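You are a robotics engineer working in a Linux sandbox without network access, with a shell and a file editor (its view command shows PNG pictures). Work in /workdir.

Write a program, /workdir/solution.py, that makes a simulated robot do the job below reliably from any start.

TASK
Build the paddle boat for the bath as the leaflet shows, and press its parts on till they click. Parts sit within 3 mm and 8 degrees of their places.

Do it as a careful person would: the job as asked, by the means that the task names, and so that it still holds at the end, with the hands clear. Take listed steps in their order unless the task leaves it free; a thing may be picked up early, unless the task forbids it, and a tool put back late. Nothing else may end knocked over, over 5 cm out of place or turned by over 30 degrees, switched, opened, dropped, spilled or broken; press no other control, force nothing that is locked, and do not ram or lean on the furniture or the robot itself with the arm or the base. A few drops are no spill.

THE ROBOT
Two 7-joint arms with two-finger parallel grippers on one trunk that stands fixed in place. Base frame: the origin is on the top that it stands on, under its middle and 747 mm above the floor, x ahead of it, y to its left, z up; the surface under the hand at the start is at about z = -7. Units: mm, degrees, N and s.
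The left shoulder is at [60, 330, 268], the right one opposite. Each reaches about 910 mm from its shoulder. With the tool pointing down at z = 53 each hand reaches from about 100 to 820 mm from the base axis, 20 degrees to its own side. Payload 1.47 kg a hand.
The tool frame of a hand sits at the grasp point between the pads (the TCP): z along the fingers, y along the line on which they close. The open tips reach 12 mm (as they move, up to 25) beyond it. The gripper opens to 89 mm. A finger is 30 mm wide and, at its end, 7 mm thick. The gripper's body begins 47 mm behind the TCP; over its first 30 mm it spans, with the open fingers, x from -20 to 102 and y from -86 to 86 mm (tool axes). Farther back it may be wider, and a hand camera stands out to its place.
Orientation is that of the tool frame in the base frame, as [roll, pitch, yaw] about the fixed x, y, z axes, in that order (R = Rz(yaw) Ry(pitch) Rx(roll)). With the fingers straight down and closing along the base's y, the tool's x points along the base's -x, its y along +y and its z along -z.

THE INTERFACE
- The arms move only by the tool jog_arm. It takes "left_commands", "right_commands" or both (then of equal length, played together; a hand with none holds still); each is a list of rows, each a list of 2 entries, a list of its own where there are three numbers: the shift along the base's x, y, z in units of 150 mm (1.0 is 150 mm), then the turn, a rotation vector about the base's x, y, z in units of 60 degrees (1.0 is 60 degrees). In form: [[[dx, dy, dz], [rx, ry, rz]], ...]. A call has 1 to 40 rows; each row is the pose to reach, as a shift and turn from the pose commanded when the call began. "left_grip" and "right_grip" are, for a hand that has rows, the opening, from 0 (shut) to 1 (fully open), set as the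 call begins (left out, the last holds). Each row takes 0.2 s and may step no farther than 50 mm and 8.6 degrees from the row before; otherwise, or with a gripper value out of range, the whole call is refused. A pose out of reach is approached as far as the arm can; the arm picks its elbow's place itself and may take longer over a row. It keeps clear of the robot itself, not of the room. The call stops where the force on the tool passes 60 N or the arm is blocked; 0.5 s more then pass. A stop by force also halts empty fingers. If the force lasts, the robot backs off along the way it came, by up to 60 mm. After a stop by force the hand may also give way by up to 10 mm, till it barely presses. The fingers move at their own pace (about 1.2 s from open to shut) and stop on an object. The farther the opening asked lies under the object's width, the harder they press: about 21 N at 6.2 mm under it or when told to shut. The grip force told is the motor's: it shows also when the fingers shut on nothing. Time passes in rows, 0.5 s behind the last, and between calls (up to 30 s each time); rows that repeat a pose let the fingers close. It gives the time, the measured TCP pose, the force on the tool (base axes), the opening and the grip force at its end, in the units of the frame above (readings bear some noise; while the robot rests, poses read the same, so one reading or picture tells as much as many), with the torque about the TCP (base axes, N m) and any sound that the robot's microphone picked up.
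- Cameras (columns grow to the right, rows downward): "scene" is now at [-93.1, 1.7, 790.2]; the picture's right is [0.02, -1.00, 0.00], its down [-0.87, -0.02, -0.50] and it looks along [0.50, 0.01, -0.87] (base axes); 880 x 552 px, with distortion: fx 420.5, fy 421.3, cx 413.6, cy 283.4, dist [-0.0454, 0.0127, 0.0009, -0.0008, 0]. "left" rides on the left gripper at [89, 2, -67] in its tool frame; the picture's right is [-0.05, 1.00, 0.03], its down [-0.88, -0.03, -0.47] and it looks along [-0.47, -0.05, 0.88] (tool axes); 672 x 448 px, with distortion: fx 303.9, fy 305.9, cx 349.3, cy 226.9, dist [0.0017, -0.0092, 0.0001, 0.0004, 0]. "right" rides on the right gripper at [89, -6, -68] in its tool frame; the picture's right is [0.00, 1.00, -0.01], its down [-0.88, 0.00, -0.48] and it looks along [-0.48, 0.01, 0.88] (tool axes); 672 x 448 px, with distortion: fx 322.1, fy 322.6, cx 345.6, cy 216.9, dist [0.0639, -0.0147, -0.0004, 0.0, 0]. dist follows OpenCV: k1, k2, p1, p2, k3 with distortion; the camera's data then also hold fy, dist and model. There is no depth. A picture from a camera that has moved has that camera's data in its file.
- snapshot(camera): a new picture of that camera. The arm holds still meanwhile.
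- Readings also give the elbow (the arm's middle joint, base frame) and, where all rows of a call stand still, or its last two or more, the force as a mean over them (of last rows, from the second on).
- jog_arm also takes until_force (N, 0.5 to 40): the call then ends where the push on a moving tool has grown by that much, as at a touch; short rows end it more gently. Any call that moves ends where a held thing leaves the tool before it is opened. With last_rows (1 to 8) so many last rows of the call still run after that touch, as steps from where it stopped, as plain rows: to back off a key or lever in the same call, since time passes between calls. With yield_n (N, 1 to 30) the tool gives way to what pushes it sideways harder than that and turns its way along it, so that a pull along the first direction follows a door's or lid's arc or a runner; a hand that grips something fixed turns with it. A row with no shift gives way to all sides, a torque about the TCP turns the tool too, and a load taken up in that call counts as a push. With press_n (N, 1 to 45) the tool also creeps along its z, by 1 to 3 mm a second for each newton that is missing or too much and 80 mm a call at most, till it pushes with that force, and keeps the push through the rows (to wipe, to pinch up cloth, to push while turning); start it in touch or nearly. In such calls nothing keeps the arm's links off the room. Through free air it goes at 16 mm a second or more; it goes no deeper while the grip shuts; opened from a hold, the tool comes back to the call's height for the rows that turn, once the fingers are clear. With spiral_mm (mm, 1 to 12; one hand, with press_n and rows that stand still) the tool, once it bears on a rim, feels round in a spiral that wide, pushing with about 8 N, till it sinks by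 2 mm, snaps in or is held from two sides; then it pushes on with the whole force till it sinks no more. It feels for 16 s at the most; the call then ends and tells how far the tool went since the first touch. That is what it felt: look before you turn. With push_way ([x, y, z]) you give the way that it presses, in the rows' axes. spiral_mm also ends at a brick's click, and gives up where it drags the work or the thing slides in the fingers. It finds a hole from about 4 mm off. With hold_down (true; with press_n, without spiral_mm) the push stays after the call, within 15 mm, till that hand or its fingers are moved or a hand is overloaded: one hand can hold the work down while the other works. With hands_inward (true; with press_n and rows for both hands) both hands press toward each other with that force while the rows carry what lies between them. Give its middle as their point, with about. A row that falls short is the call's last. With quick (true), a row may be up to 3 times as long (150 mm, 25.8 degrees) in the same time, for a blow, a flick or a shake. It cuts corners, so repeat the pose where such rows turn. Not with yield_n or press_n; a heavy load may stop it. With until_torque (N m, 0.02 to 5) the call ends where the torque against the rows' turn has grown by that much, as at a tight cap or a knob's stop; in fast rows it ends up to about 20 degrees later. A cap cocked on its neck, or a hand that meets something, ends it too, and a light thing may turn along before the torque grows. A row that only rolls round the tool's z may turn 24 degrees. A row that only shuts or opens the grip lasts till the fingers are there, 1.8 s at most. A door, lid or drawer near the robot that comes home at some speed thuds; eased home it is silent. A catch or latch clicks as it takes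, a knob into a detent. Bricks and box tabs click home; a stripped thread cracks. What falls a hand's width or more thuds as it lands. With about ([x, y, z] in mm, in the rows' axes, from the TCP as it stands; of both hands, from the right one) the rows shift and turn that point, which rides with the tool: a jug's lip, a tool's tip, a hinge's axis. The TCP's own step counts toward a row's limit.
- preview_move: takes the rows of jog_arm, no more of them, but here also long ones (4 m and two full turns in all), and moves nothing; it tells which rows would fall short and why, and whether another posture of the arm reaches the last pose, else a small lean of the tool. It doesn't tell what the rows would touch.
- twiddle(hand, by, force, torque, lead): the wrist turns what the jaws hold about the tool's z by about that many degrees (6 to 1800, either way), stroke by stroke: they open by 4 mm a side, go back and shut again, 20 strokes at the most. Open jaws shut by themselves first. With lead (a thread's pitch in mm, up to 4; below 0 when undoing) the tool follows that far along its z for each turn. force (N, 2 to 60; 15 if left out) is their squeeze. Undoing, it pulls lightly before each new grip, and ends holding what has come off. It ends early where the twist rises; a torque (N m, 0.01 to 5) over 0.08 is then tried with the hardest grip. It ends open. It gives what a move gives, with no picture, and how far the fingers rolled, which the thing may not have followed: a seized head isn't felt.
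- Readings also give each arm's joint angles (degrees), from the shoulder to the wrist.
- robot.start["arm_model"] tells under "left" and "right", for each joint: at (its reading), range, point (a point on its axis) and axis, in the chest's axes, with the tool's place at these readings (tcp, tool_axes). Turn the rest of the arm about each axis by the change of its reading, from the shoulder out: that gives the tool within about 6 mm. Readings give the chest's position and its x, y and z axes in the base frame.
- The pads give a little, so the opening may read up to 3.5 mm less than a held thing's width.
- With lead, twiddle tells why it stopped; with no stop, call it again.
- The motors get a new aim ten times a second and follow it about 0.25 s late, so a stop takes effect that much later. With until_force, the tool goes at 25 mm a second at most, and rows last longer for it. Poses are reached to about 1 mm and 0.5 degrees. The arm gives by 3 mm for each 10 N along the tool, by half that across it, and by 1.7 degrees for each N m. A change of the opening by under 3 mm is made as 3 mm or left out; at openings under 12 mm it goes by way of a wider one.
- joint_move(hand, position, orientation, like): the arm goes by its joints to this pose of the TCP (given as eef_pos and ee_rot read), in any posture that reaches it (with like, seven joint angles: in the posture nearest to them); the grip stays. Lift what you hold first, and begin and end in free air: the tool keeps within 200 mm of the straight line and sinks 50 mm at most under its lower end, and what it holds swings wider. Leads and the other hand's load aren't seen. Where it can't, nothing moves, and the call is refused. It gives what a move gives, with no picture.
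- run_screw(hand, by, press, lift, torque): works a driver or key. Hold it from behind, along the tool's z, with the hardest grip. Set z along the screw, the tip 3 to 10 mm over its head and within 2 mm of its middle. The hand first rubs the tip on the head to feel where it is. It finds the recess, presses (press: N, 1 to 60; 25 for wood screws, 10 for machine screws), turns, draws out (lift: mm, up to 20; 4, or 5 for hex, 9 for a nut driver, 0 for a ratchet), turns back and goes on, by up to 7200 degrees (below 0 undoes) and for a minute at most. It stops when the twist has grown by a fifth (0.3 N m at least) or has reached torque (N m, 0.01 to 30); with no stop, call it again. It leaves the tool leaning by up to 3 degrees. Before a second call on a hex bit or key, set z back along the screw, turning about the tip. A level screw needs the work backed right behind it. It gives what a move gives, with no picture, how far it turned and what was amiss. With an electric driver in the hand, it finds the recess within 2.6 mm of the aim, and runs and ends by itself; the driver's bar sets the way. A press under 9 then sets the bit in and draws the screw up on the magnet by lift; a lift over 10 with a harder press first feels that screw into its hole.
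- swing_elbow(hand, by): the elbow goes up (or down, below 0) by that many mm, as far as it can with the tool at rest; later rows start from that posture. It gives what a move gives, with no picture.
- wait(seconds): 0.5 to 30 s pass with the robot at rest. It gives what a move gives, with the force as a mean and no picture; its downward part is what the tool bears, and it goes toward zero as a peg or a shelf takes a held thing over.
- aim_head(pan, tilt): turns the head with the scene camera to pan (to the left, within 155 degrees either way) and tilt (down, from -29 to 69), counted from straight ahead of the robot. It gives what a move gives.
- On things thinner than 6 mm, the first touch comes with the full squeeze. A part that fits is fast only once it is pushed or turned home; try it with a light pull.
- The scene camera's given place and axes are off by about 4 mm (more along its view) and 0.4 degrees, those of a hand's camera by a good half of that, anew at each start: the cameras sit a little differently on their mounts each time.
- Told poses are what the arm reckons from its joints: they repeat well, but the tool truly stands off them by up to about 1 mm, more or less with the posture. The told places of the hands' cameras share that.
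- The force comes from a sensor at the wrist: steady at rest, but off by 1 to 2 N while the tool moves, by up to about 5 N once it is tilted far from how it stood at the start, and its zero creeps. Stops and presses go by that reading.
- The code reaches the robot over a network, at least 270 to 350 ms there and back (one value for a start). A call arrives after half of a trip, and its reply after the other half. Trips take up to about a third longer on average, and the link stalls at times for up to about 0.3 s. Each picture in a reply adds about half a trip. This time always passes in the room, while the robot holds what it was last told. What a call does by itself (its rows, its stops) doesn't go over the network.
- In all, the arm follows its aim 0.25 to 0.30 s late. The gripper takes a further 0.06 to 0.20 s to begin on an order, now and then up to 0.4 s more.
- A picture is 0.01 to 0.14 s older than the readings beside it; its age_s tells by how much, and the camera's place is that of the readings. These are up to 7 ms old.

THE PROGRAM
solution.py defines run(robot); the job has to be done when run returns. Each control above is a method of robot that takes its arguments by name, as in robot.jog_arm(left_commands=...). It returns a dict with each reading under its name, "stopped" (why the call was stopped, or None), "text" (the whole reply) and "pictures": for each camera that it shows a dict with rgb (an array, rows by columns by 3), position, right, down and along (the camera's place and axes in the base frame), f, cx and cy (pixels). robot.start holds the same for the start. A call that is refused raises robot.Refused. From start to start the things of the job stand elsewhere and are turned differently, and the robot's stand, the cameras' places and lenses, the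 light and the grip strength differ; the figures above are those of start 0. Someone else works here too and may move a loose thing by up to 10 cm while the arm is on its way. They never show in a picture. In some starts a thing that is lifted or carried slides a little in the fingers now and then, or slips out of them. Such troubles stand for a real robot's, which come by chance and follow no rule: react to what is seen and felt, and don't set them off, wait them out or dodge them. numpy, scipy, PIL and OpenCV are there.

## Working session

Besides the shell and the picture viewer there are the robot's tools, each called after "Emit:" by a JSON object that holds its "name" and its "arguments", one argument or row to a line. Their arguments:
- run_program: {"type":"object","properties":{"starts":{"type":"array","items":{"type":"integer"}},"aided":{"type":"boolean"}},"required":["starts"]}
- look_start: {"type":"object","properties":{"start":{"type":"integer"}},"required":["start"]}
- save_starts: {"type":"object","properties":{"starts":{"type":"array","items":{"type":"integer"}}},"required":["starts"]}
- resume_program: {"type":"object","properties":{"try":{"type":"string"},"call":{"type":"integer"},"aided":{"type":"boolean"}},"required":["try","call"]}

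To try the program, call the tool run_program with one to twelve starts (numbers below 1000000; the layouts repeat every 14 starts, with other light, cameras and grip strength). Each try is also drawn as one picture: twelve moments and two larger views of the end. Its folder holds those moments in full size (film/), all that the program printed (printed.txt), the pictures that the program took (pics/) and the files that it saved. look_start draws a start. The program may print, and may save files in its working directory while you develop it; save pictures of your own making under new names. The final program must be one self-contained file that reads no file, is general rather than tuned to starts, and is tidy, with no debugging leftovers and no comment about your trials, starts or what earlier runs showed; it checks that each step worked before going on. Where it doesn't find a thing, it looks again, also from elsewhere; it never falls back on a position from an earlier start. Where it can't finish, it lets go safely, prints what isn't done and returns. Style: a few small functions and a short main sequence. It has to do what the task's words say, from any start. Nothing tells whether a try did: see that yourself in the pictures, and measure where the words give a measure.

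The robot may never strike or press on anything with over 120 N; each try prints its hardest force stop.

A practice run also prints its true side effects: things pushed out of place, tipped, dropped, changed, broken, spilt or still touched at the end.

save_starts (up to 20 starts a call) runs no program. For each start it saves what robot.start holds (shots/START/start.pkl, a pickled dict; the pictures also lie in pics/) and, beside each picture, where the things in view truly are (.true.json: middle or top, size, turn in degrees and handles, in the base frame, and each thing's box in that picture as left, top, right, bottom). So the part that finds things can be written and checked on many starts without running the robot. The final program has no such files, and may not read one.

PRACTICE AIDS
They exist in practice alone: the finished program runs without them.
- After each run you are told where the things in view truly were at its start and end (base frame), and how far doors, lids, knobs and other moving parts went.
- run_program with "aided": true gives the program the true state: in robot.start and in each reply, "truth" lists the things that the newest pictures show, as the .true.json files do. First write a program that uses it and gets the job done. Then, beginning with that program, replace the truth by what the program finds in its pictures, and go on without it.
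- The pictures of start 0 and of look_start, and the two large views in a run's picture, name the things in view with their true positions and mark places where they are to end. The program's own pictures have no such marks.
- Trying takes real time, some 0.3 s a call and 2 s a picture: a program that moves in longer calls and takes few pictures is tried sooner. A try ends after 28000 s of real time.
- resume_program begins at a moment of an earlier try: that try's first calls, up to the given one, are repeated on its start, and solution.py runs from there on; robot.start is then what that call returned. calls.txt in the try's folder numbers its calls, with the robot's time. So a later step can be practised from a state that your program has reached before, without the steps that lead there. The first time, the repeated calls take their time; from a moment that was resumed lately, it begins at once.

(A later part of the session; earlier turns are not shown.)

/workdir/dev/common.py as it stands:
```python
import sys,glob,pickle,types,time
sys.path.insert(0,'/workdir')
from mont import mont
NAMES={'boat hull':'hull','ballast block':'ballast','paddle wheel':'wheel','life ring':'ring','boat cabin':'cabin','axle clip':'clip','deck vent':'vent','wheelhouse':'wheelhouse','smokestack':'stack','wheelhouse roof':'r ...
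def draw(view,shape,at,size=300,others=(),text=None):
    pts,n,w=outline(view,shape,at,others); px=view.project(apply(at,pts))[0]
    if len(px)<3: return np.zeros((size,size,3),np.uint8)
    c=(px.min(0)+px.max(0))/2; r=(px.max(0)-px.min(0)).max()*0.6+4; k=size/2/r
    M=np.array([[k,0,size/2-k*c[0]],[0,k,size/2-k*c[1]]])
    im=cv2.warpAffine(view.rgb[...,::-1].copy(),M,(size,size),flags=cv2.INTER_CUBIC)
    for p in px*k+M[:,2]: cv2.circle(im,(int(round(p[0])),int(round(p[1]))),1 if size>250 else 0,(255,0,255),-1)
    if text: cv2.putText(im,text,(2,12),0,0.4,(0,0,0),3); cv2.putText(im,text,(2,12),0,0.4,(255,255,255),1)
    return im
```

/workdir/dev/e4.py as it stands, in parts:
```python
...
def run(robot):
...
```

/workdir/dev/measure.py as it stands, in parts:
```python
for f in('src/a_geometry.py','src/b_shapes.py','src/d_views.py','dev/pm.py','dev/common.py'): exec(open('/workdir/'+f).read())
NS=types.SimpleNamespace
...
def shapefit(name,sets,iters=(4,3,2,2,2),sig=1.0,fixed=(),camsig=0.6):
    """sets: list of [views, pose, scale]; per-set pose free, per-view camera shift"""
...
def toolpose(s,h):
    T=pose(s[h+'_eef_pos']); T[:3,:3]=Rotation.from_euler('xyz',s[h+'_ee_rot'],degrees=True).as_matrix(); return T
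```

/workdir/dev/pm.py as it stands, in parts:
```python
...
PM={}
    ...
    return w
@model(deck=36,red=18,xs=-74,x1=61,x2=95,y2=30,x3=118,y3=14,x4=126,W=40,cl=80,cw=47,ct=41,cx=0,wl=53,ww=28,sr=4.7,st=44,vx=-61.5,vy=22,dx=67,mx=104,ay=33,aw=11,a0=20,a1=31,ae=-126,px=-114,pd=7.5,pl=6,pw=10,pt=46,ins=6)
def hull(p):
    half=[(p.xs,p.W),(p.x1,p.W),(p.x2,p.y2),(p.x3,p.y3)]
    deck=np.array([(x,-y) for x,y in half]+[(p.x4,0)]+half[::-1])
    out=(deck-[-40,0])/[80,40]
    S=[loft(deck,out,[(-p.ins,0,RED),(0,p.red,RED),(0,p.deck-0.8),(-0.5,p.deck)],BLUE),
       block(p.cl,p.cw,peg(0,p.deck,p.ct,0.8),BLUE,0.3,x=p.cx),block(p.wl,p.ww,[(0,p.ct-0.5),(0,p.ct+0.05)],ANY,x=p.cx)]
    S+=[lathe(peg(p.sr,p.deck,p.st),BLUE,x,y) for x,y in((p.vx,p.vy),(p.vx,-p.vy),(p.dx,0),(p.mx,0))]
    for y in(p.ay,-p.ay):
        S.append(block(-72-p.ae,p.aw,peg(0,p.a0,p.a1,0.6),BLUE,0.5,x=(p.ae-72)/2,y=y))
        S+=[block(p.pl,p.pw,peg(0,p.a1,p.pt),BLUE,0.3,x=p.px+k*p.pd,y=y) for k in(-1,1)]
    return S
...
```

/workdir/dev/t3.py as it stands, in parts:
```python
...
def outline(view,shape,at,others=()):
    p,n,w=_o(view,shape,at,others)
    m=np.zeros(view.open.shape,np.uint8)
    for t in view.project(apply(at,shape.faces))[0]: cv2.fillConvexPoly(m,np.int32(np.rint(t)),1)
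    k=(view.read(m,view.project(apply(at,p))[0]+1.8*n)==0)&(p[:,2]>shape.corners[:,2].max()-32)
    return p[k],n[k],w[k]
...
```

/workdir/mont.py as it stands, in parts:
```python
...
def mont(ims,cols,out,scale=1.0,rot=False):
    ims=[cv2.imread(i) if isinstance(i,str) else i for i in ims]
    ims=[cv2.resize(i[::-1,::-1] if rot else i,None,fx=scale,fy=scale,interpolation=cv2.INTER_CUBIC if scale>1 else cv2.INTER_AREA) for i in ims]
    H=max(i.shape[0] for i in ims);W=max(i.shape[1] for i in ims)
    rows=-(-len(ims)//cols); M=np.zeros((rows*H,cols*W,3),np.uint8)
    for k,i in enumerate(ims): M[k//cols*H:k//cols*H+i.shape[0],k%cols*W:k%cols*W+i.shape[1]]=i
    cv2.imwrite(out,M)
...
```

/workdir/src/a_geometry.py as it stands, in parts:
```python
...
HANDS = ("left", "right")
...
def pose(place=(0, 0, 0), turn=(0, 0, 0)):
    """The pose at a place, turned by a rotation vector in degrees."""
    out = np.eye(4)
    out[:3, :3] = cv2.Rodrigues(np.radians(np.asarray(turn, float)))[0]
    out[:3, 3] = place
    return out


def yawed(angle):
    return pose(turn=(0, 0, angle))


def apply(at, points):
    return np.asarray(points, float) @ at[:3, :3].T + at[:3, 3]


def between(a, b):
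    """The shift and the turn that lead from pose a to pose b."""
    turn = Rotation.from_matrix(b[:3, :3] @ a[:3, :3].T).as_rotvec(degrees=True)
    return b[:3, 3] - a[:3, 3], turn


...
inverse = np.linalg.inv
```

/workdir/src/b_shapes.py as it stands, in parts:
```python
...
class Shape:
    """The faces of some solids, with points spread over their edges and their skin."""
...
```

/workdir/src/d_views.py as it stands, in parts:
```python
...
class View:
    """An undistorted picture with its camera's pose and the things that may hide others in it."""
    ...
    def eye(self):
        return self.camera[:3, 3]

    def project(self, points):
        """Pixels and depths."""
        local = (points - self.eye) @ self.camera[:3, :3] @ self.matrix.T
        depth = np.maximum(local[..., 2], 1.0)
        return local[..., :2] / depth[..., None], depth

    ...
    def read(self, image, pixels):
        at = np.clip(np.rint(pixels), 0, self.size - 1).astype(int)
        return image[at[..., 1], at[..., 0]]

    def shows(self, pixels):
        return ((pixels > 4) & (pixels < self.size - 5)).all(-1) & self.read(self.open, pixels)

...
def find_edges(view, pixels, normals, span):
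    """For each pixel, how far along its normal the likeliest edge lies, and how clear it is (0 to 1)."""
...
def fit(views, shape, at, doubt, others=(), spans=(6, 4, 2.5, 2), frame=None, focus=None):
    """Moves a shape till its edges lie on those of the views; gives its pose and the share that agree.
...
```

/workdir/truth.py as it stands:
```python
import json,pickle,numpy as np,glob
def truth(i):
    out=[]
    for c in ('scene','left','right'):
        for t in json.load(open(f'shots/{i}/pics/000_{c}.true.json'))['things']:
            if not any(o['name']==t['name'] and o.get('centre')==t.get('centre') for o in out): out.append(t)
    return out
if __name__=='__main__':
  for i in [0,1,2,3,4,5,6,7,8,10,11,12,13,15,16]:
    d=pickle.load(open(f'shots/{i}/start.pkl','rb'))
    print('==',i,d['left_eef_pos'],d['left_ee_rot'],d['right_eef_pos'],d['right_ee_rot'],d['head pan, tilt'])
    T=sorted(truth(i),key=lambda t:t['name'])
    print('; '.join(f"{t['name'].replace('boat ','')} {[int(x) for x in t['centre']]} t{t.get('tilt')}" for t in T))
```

```bash
cd /workdir; cat >> dev/measure.py <<'E'
FS={('005_start8','right'):[0.96,0.4,-0.05],('008_start2','right'):[-0.75,0.15,3.79],('008_start2','left'):[1.56,-2.12,-2.02]}
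def load(run):
    out=[]; s0=pickle.load(open(f"/workdir/shots/{run.split('start')[1]}/start.pkl",'rb'))
    for l in pickle.load(open(f'/workdir/runs/{run}/snaps.pkl','rb')):
        h=l[0]
        if l[2][h+'_gripper_width']<88: continue
        v=View(l[1]['pictures'][h]); mount=inverse(toolpose(s0,h))@View(s0['pictures'][h]).camera
        v.tool=v.camera@inverse(mount); v.mount=pose(-np.array(FS[run,h]))@mount; v.camera=v.tool@v.mount; v.h=h; v.truth=l[1]['truth']
        m=np.ones(v.open.shape,np.uint8)
        for k in(1,-1):
            for box in(((-17,17),(43*k,54*k),(-30,14)),((-15,15),(43*k,80*k),(-55,-24))):
                cv2.fillConvexPoly(m,cv2.convexHull(np.int32(v.project(apply(v.tool,list(itertools.product(*box))))[0])),0)
        v.open=m>0; out.append(v)
    return out
np.set_printoptions(suppress=True,linewidth=200,precision=2)
E
cat > dev/t4.py <<'E'
exec(open('/workdir/dev/measure.py').read())
from scipy.optimize import least_squares
A=load('005_start8')[:9]; B=load('008_start2')[:20]
sets=[[A,pose([550,-261,0.3],[0,0,81]),270/252.3],[B,pose([530,-60,5],[0,0,1]),236.3/252.3]]
d,sh,shift=shapefit('hull',sets,iters=(8,6,4,3,2,2),sig=1.5,fixed=('W',),camsig=1)
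print(shift.T)
for s in sets: print(between(np.eye(4),s[1]))
S=lambda s:np.diag([s,s,s,1])
ims=[draw(A[k],sh,pose(shift[k])@sets[0][1]@S(sets[0][2]),950)[150:800] for k in(1,5)]+[draw(B[k],sh,pose(shift[9+k])@sets[1][1]@S(sets[1][2]),950)[150:800] for k in(2,16)]
mont(ims,2,'/workdir/v/a.png')
# bundle: mounts, focal
for h in HANDS:
  pairs=[]
  for k,v in enumerate(B):
    if v.h!=h: continue
    at=pose(shift[9+k])@sets[1][1]@S(sets[1][2]); p,n,w=outline(v,sh,at); px=v.project(apply(at,p))[0]; o,c=find_edges(v,px,n,2); pairs.append((v,p,n,(px*n).sum(1)+o,np.sqrt(w*c)))
  for pri in([1e3]*9,[.1]*6+[1e3]*3,[.1]*7+[1e3]*2,[.1]*9):
    def res(x):
        out=[]
        for v,p,n,aim,w in pairs:
            v.camera=v.tool@pose(x[:3])@v.mount@pose(turn=x[3:6]); px=v.project(apply(sets[1][1]@pose(x[9:12],x[12:15])@S(sets[1][2]*(1+x[15]/100)),p))[0]
            px=(px-v.matrix[:2,2])*(1+x[6]/100)+v.matrix[:2,2]+x[7:9]; out.append(((px*n).sum(1)-aim)*w)
        return np.r_[np.concatenate(out),x[:9]*pri]
    r=least_squares(res,np.zeros(16),loss='soft_l1'); print(h,r.x,np.sqrt(np.mean(r.fun**2)).round(3))
E
time python3 dev/t4.py
```

```text
hull rms 0.33 deck=34.6, red=17.1, xs=-75.2, x1=60.2?, x2=95.4?, y2=29.8, x3=117.9?, y3=14.2, x4=126.0, cl=78.0, cw=45.3, ct=40.0, cx=-0.3, wl=49.6, ww=25.5, sr=4.4, st=42.7, vx=-61.4, vy=22.1, dx=66.0, mx=103.1, ay=33.6, aw=10.7, a0=17.6, a1=28.7, ae=-126.1, px=-112.5, pd=7.3, pl=5.3, pw=9.0, pt=44.8, ins=6.8
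[[-0.97 -0.67  0.51 -0.79 -0.08  1.08 -0.66  0.03  1.54  0.06  1.12  0.75 -0.3  -1.05 -1.46 -0.66 -0.05  0.15  0.17  0.05  0.5   0.86  0.02 -0.05 -0.75  0.07  0.19  0.19  0.2 ]
 [ 0.06  0.31  0.35 -0.23  0.1   0.14 -0.5   0.14 -0.37 -0.08  0.35  0.53  1.2  -0.17 -1.48 -0.85 -0.1  -0.38 -0.42  0.18 -0.08 -0.59 -1.11 -0.1   0.89  1.37  0.91 -0.03 -0.04]
 [ 0.35  0.54  0.74 -0.21  0.21  0.19 -1.02 -0.51 -0.31 -0.29 -0.18  0.24 -0.04 -0.7  -0.39 -0.67 -0.52 -0.18 -0.08 -0.11  0.35  0.77  0.47 -0.24  0.46  0.38  0.49  0.14  0.11]]
(array([ 550.14, -260.31,   -0.34]), array([ 0.29,  0.01, 81.35]))
(array([530.54, -60.25,   4.29]), array([ 0.09, -0.03,  1.15]))
left [-0.   -0.   -0.   -0.14 -0.07 -0.    0.    0.   -0.   -0.37 -0.24  1.88 -0.08  0.   -0.16 -1.13] 1.572
left [ 19.72  -1.04 -39.07   0.03   0.03  -0.16  -0.    -0.    -0.    -0.47  -0.45  -2.01  -0.11   0.04   0.04  21.87] 0.764
left [ 19.98  -1.04 -39.59   0.03   0.03  -0.16  -0.02  -0.    -0.    -0.47  -0.46  -2.07  -0.11   0.04   0.04  22.2 ] 0.764
left [ 27.22  -1.55 -53.5    0.15  -0.01  -0.2   -0.21  -0.58  -0.6   -0.5   -0.52  -3.57  -0.11   0.04   0.09  30.72] 0.762
right [-0.    0.   -0.   -0.1   0.02  0.   -0.   -0.   -0.    0.18  0.26  2.23  0.03 -0.02  0.13 -0.93] 1.23
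right [ 0.28 -0.11 -0.45 -0.13  0.05  0.1  -0.    0.    0.    0.19  0.27  2.26  0.04 -0.02  0.03 -0.69] 0.862
right [-2.09 -0.09  3.89 -0.09  0.04  0.12 -0.44 -0.    0.    0.19  0.27  2.76  0.04 -0.02  0.01 -2.88] 0.857
right [-1.72 -0.04  3.05 -0.18  0.04  0.14 -0.26  0.14  0.65  0.19  0.27  2.67  0.05 -0.03 -0.01 -2.58] 0.856
real	0m9.780s
user	0m17.768s
sys	0m0.695s
```

View /workdir/v/a.png

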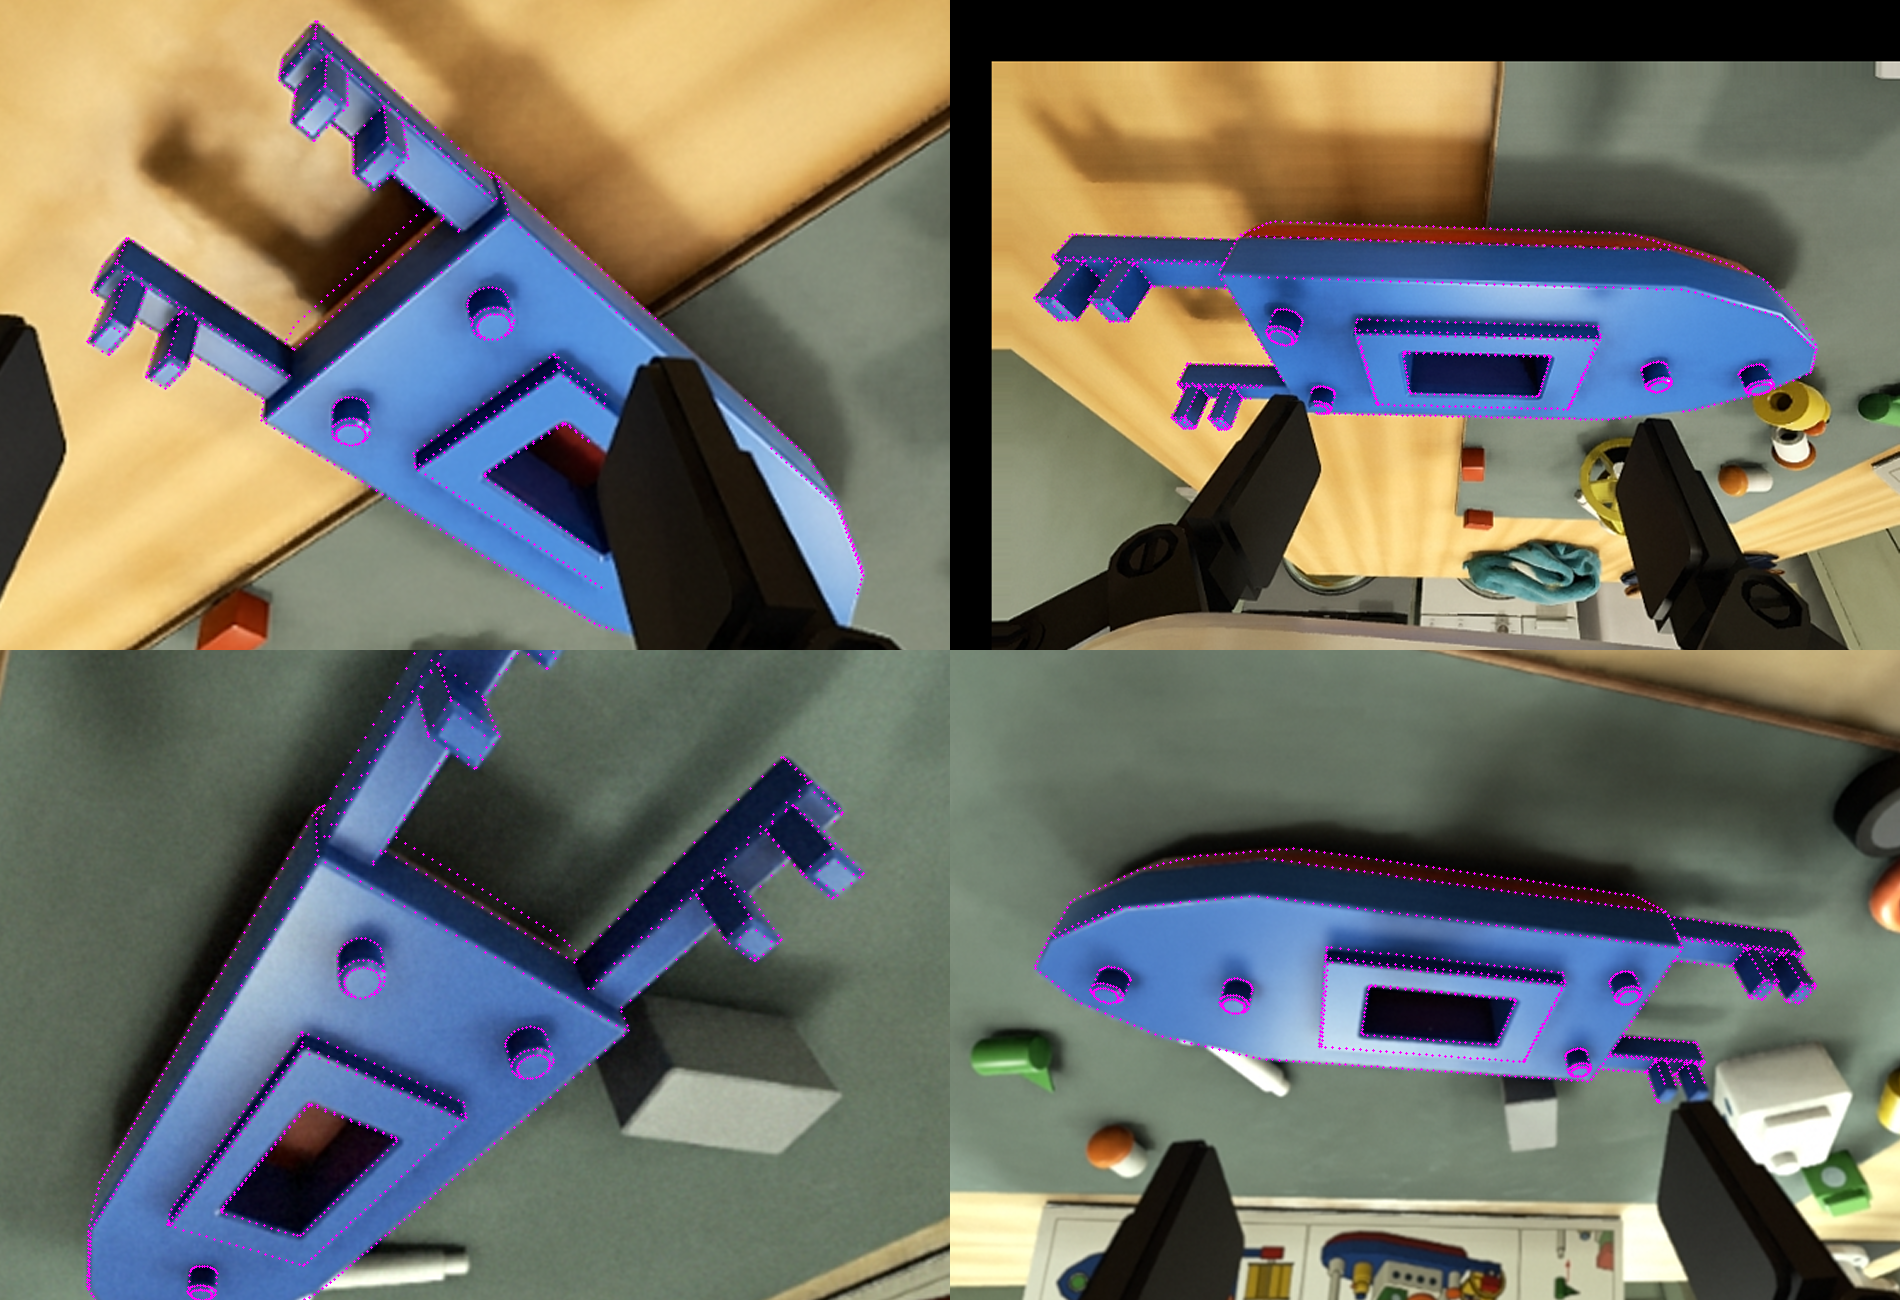

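```bash
cd /workdir; python3 - <<'E'
s=open('dev/measure.py').read()
s=s.replace("pose(-np.array(FS[run,h]))","pose(-np.array(FS[run,h])+[1.1,0,-2.0])")
open('dev/measure.py','w').write(s)
s=open('dev/pm.py').read()
s=s.replace("out=(deck-[-40,0])/[80,40]","out=(deck-[p.oc*10,0])/[p.ol*10,40]").replace("ins=6)","ins=6.8,oc=0,ol=8)").replace("xs=-74,x1=61","xs=-75,x1=60").replace("cl=80,cw=47","cl=78,cw=45.3").replace("wl=53,ww=28","wl=49.6,ww=25.5").replace("px=-114","px=-112.5").replace("a0=20,a1=31","a0=19,a1=30").replace("dx=67,mx=104","dx=66,mx=103")
open('dev/pm.py','w').write(s)
E
cat > dev/t5.py <<'E'
exec(open('/workdir/dev/measure.py').read())
from truth import truth
D={8:(load('005_start8'),270/252.3),2:(load('008_start2'),236.3/252.3)}
S=lambda s:np.diag([s,s,s,1])
only=sys.argv[1:]
FIX=dict(hull=('W','pt'),ballast=('H',),cabin=('st',),wheel=(),ring=(),clip=('H',),vent=('H',),wheelhouse=('bt',),stack=('H',),roof=('H',),crown=('H',),duck=('H',),mast=('H',),flag=('H',))
ims=[]
for full,name in NAMES.items():
    if only and name not in only: continue
    f,d=PM[name]; sh=Shape(f(NS(**d))); sets=[]
    for i,(V,s) in D.items():
        for t in truth(i):
            if t['name']!=full: continue
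            c=np.array(t['centre']); vs=[v for v in V if v.shows(v.project(c)[0]) and np.linalg.norm(v.eye-c)<(300 if name=='hull' else 235)]
            vs=sorted(vs,key=lambda v:np.linalg.norm(v.eye-c))[:20 if name=='hull' else 8]
            if len(vs)<2: continue
            if t['tilt']<30: C=[yawed(t['yaw'])@pose(turn=(0,a,0)) for a in (range(0,60,10) if name=='wheel' else [0])]
            else: C=[yawed(t['yaw']+k)@pose(turn=(0,t['tilt'],0))@yawed(r) for k in (0,90,180,270) for r in(range(0,360,30) if name in('duck','flag') else [0])]
            R=[fit(vs[:3],sh,pose(c)@R@S(s)@pose(-sh.middle),[1.5,1.5,1.5,4,4,4,0]) for R in C]; A,q=max(R,key=lambda r:r[1])
            sets.append([vs,A@S(1/s),s]); sets[-1][0][0].c=c
    cs=[s[0][0].c for s in sets]
    d,sh,shift=shapefit(name,sets,iters=(5,4,3,2,2,2),sig=2,fixed=FIX[name],camsig=0.5)
    print('     centre err',[(apply(s[1]@S(s[2]),sh.middle)-c).round(1).tolist() for s,c in zip(sets,cs)],'view shift sd',shift.std(0))
    k=0
    for s in sets[:1]+sets[-1:]:
        k=sum(len(x[0]) for x in sets[:[x is s for x in sets].index(True)])
        ims.append(draw(s[0][1],sh,pose(shift[k+1])@s[1]@S(s[2]),280))
mont(ims,7,'/workdir/v/a.png')
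E
time python3 dev/t5.py
```

```text
hull rms 0.32 deck=35.9, red=18.2, xs=-75.3?, x1=59.9?, x2=95.1?, y2=30.0, x3=118.1?, y3=14.2, x4=126.2?, cl=78.1, cw=45.3, ct=41.2, cx=-0.2?, wl=49.6, ww=25.6, sr=4.4, st=43.9, vx=-61.4?, vy=22.1, dx=66.1?, mx=103.3?, ay=33.6, aw=10.7, a0=18.8, a1=29.9, ae=-126.3?, px=-112.6?, pd=7.3, pl=5.3, pw=9.0, ins=7.6, oc=0.4, ol=7.9
     centre err [[-0.3, 0.3, -0.4], [0.3, -0.2, -0.6]] view shift sd [0.39 0.4  0.36]
ballast rms 0.25 L=48.6, W=24.7, c=1.8
     centre err [[-0.9, 0.3, 0.1], [-0.4, 0.5, -0.3]] view shift sd [0.26 0.29 0.17]
wheel rms 0.30 R=28.1, r=22.1, y0=19.4, y1=22.0, ar=4.1, al=38.9, t=2.6, pr=26.6
     centre err [[-0.4, 0.5, -0.9], [0.1, -0.3, 0.3]] view shift sd [0.39 0.33 0.33]
ring rms 0.22 R=17.2, a=4.5, h=5.8
     centre err [[-1.4, 0.4, 0.1], [0.5, 0.6, 0.0]] view shift sd [0.32 0.26 0.26]
cabin rms 0.24 L=86.2, W=52.9, H=31.7, c=5.1, sx=-21.0, sr=6.9, bx=22.1, bl=26.0, bw=30.1, bt=39.1, wz=18.6, wr=5.0, w1=9.0, w2=27.1, ch=0.1
     centre err [[-0.6, 0.6, -0.4], [0.4, 0.3, 0.1]] view shift sd [0.35 0.32 0.3 ]
clip rms 0.23 L=26.6, W=15.7, c=1.5, ch=0.1
     centre err [[-0.6, -0.1, -1.2], [1.1, 0.6, -0.5], [0.7, 0.2, -0.3]] view shift sd [0.19 0.23 0.12]
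vent rms 0.26 r=8.6, h=23.6, R=11.2, h1=28.2, r2=9.9, h2=31.2, r3=4.2, sr=5.7
     centre err [[62.6, -5.0, -0.2], [-1.4, 0.4, 0.4], [0.3, 0.3, -0.3], [0.8, 1.1, -0.2]] view shift sd [0.18 0.23 0.19]
wheelhouse rms 0.24 L=34.0, W=38.0, H=25.8, c=3.6, bl=26.0, bw=30.2, wr=7.2, wz=15.5, ch=0.1
     centre err [[-0.4, -0.5, -0.0], [0.4, 0.5, -0.0]] view shift sd [0.24 0.26 0.17]
stack rms 0.21 r=12.2, h=39.9, r2=7.1, sr=7.4
     centre err [[-0.8, 0.1, 0.1], [0.4, 0.5, 0.6]] view shift sd [0.25 0.33 0.2 ]
roof rms 0.30 L=39.1, W=45.0, c=3.1, ch=0.1
     centre err [[-1.3, 0.2, -2.5], [0.1, -0.1, -1.4]] view shift sd [0.41 0.32 0.36]
crown rms 0.21 r=14.4, h=14.4, r2=10.1
     centre err [[-1.4, -0.3, 0.5], [0.3, -0.2, -0.3]] view shift sd [0.42 0.3  0.17]
duck rms 0.22 r=12.6, h=19.0, r1=11.0, h1=22.4, hr=10.6, hz=30.9, cr=7.5, c0=38.4, bx=9.7, bz=28.9, ba=5.4, bb=2.2, sr=4.8
     centre err [[-0.5, 0.1, 1.0], [0.4, -0.3, -2.0]] view shift sd [0.32 0.39 0.33]
mast rms 0.19 r=10.6, h=15.6, r1=6.1, h1=69.3, r2=4.1, ch=0.8
     centre err [[0.3, 0.3, -1.0], [0.5, 0.1, 0.0]] view shift sd [0.37 0.39 0.29]
flag rms 0.24 r=7.9, z0=4.3, z1=22.6, zt=13.9, L=30.5, t=0.0
     centre err [[-0.4, 1.0, -1.3], [0.4, 0.6, 0.5]] view shift sd [0.22 0.32 0.13]
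real	0m16.756s
user	0m28.698s
sys	0m0.943s
```

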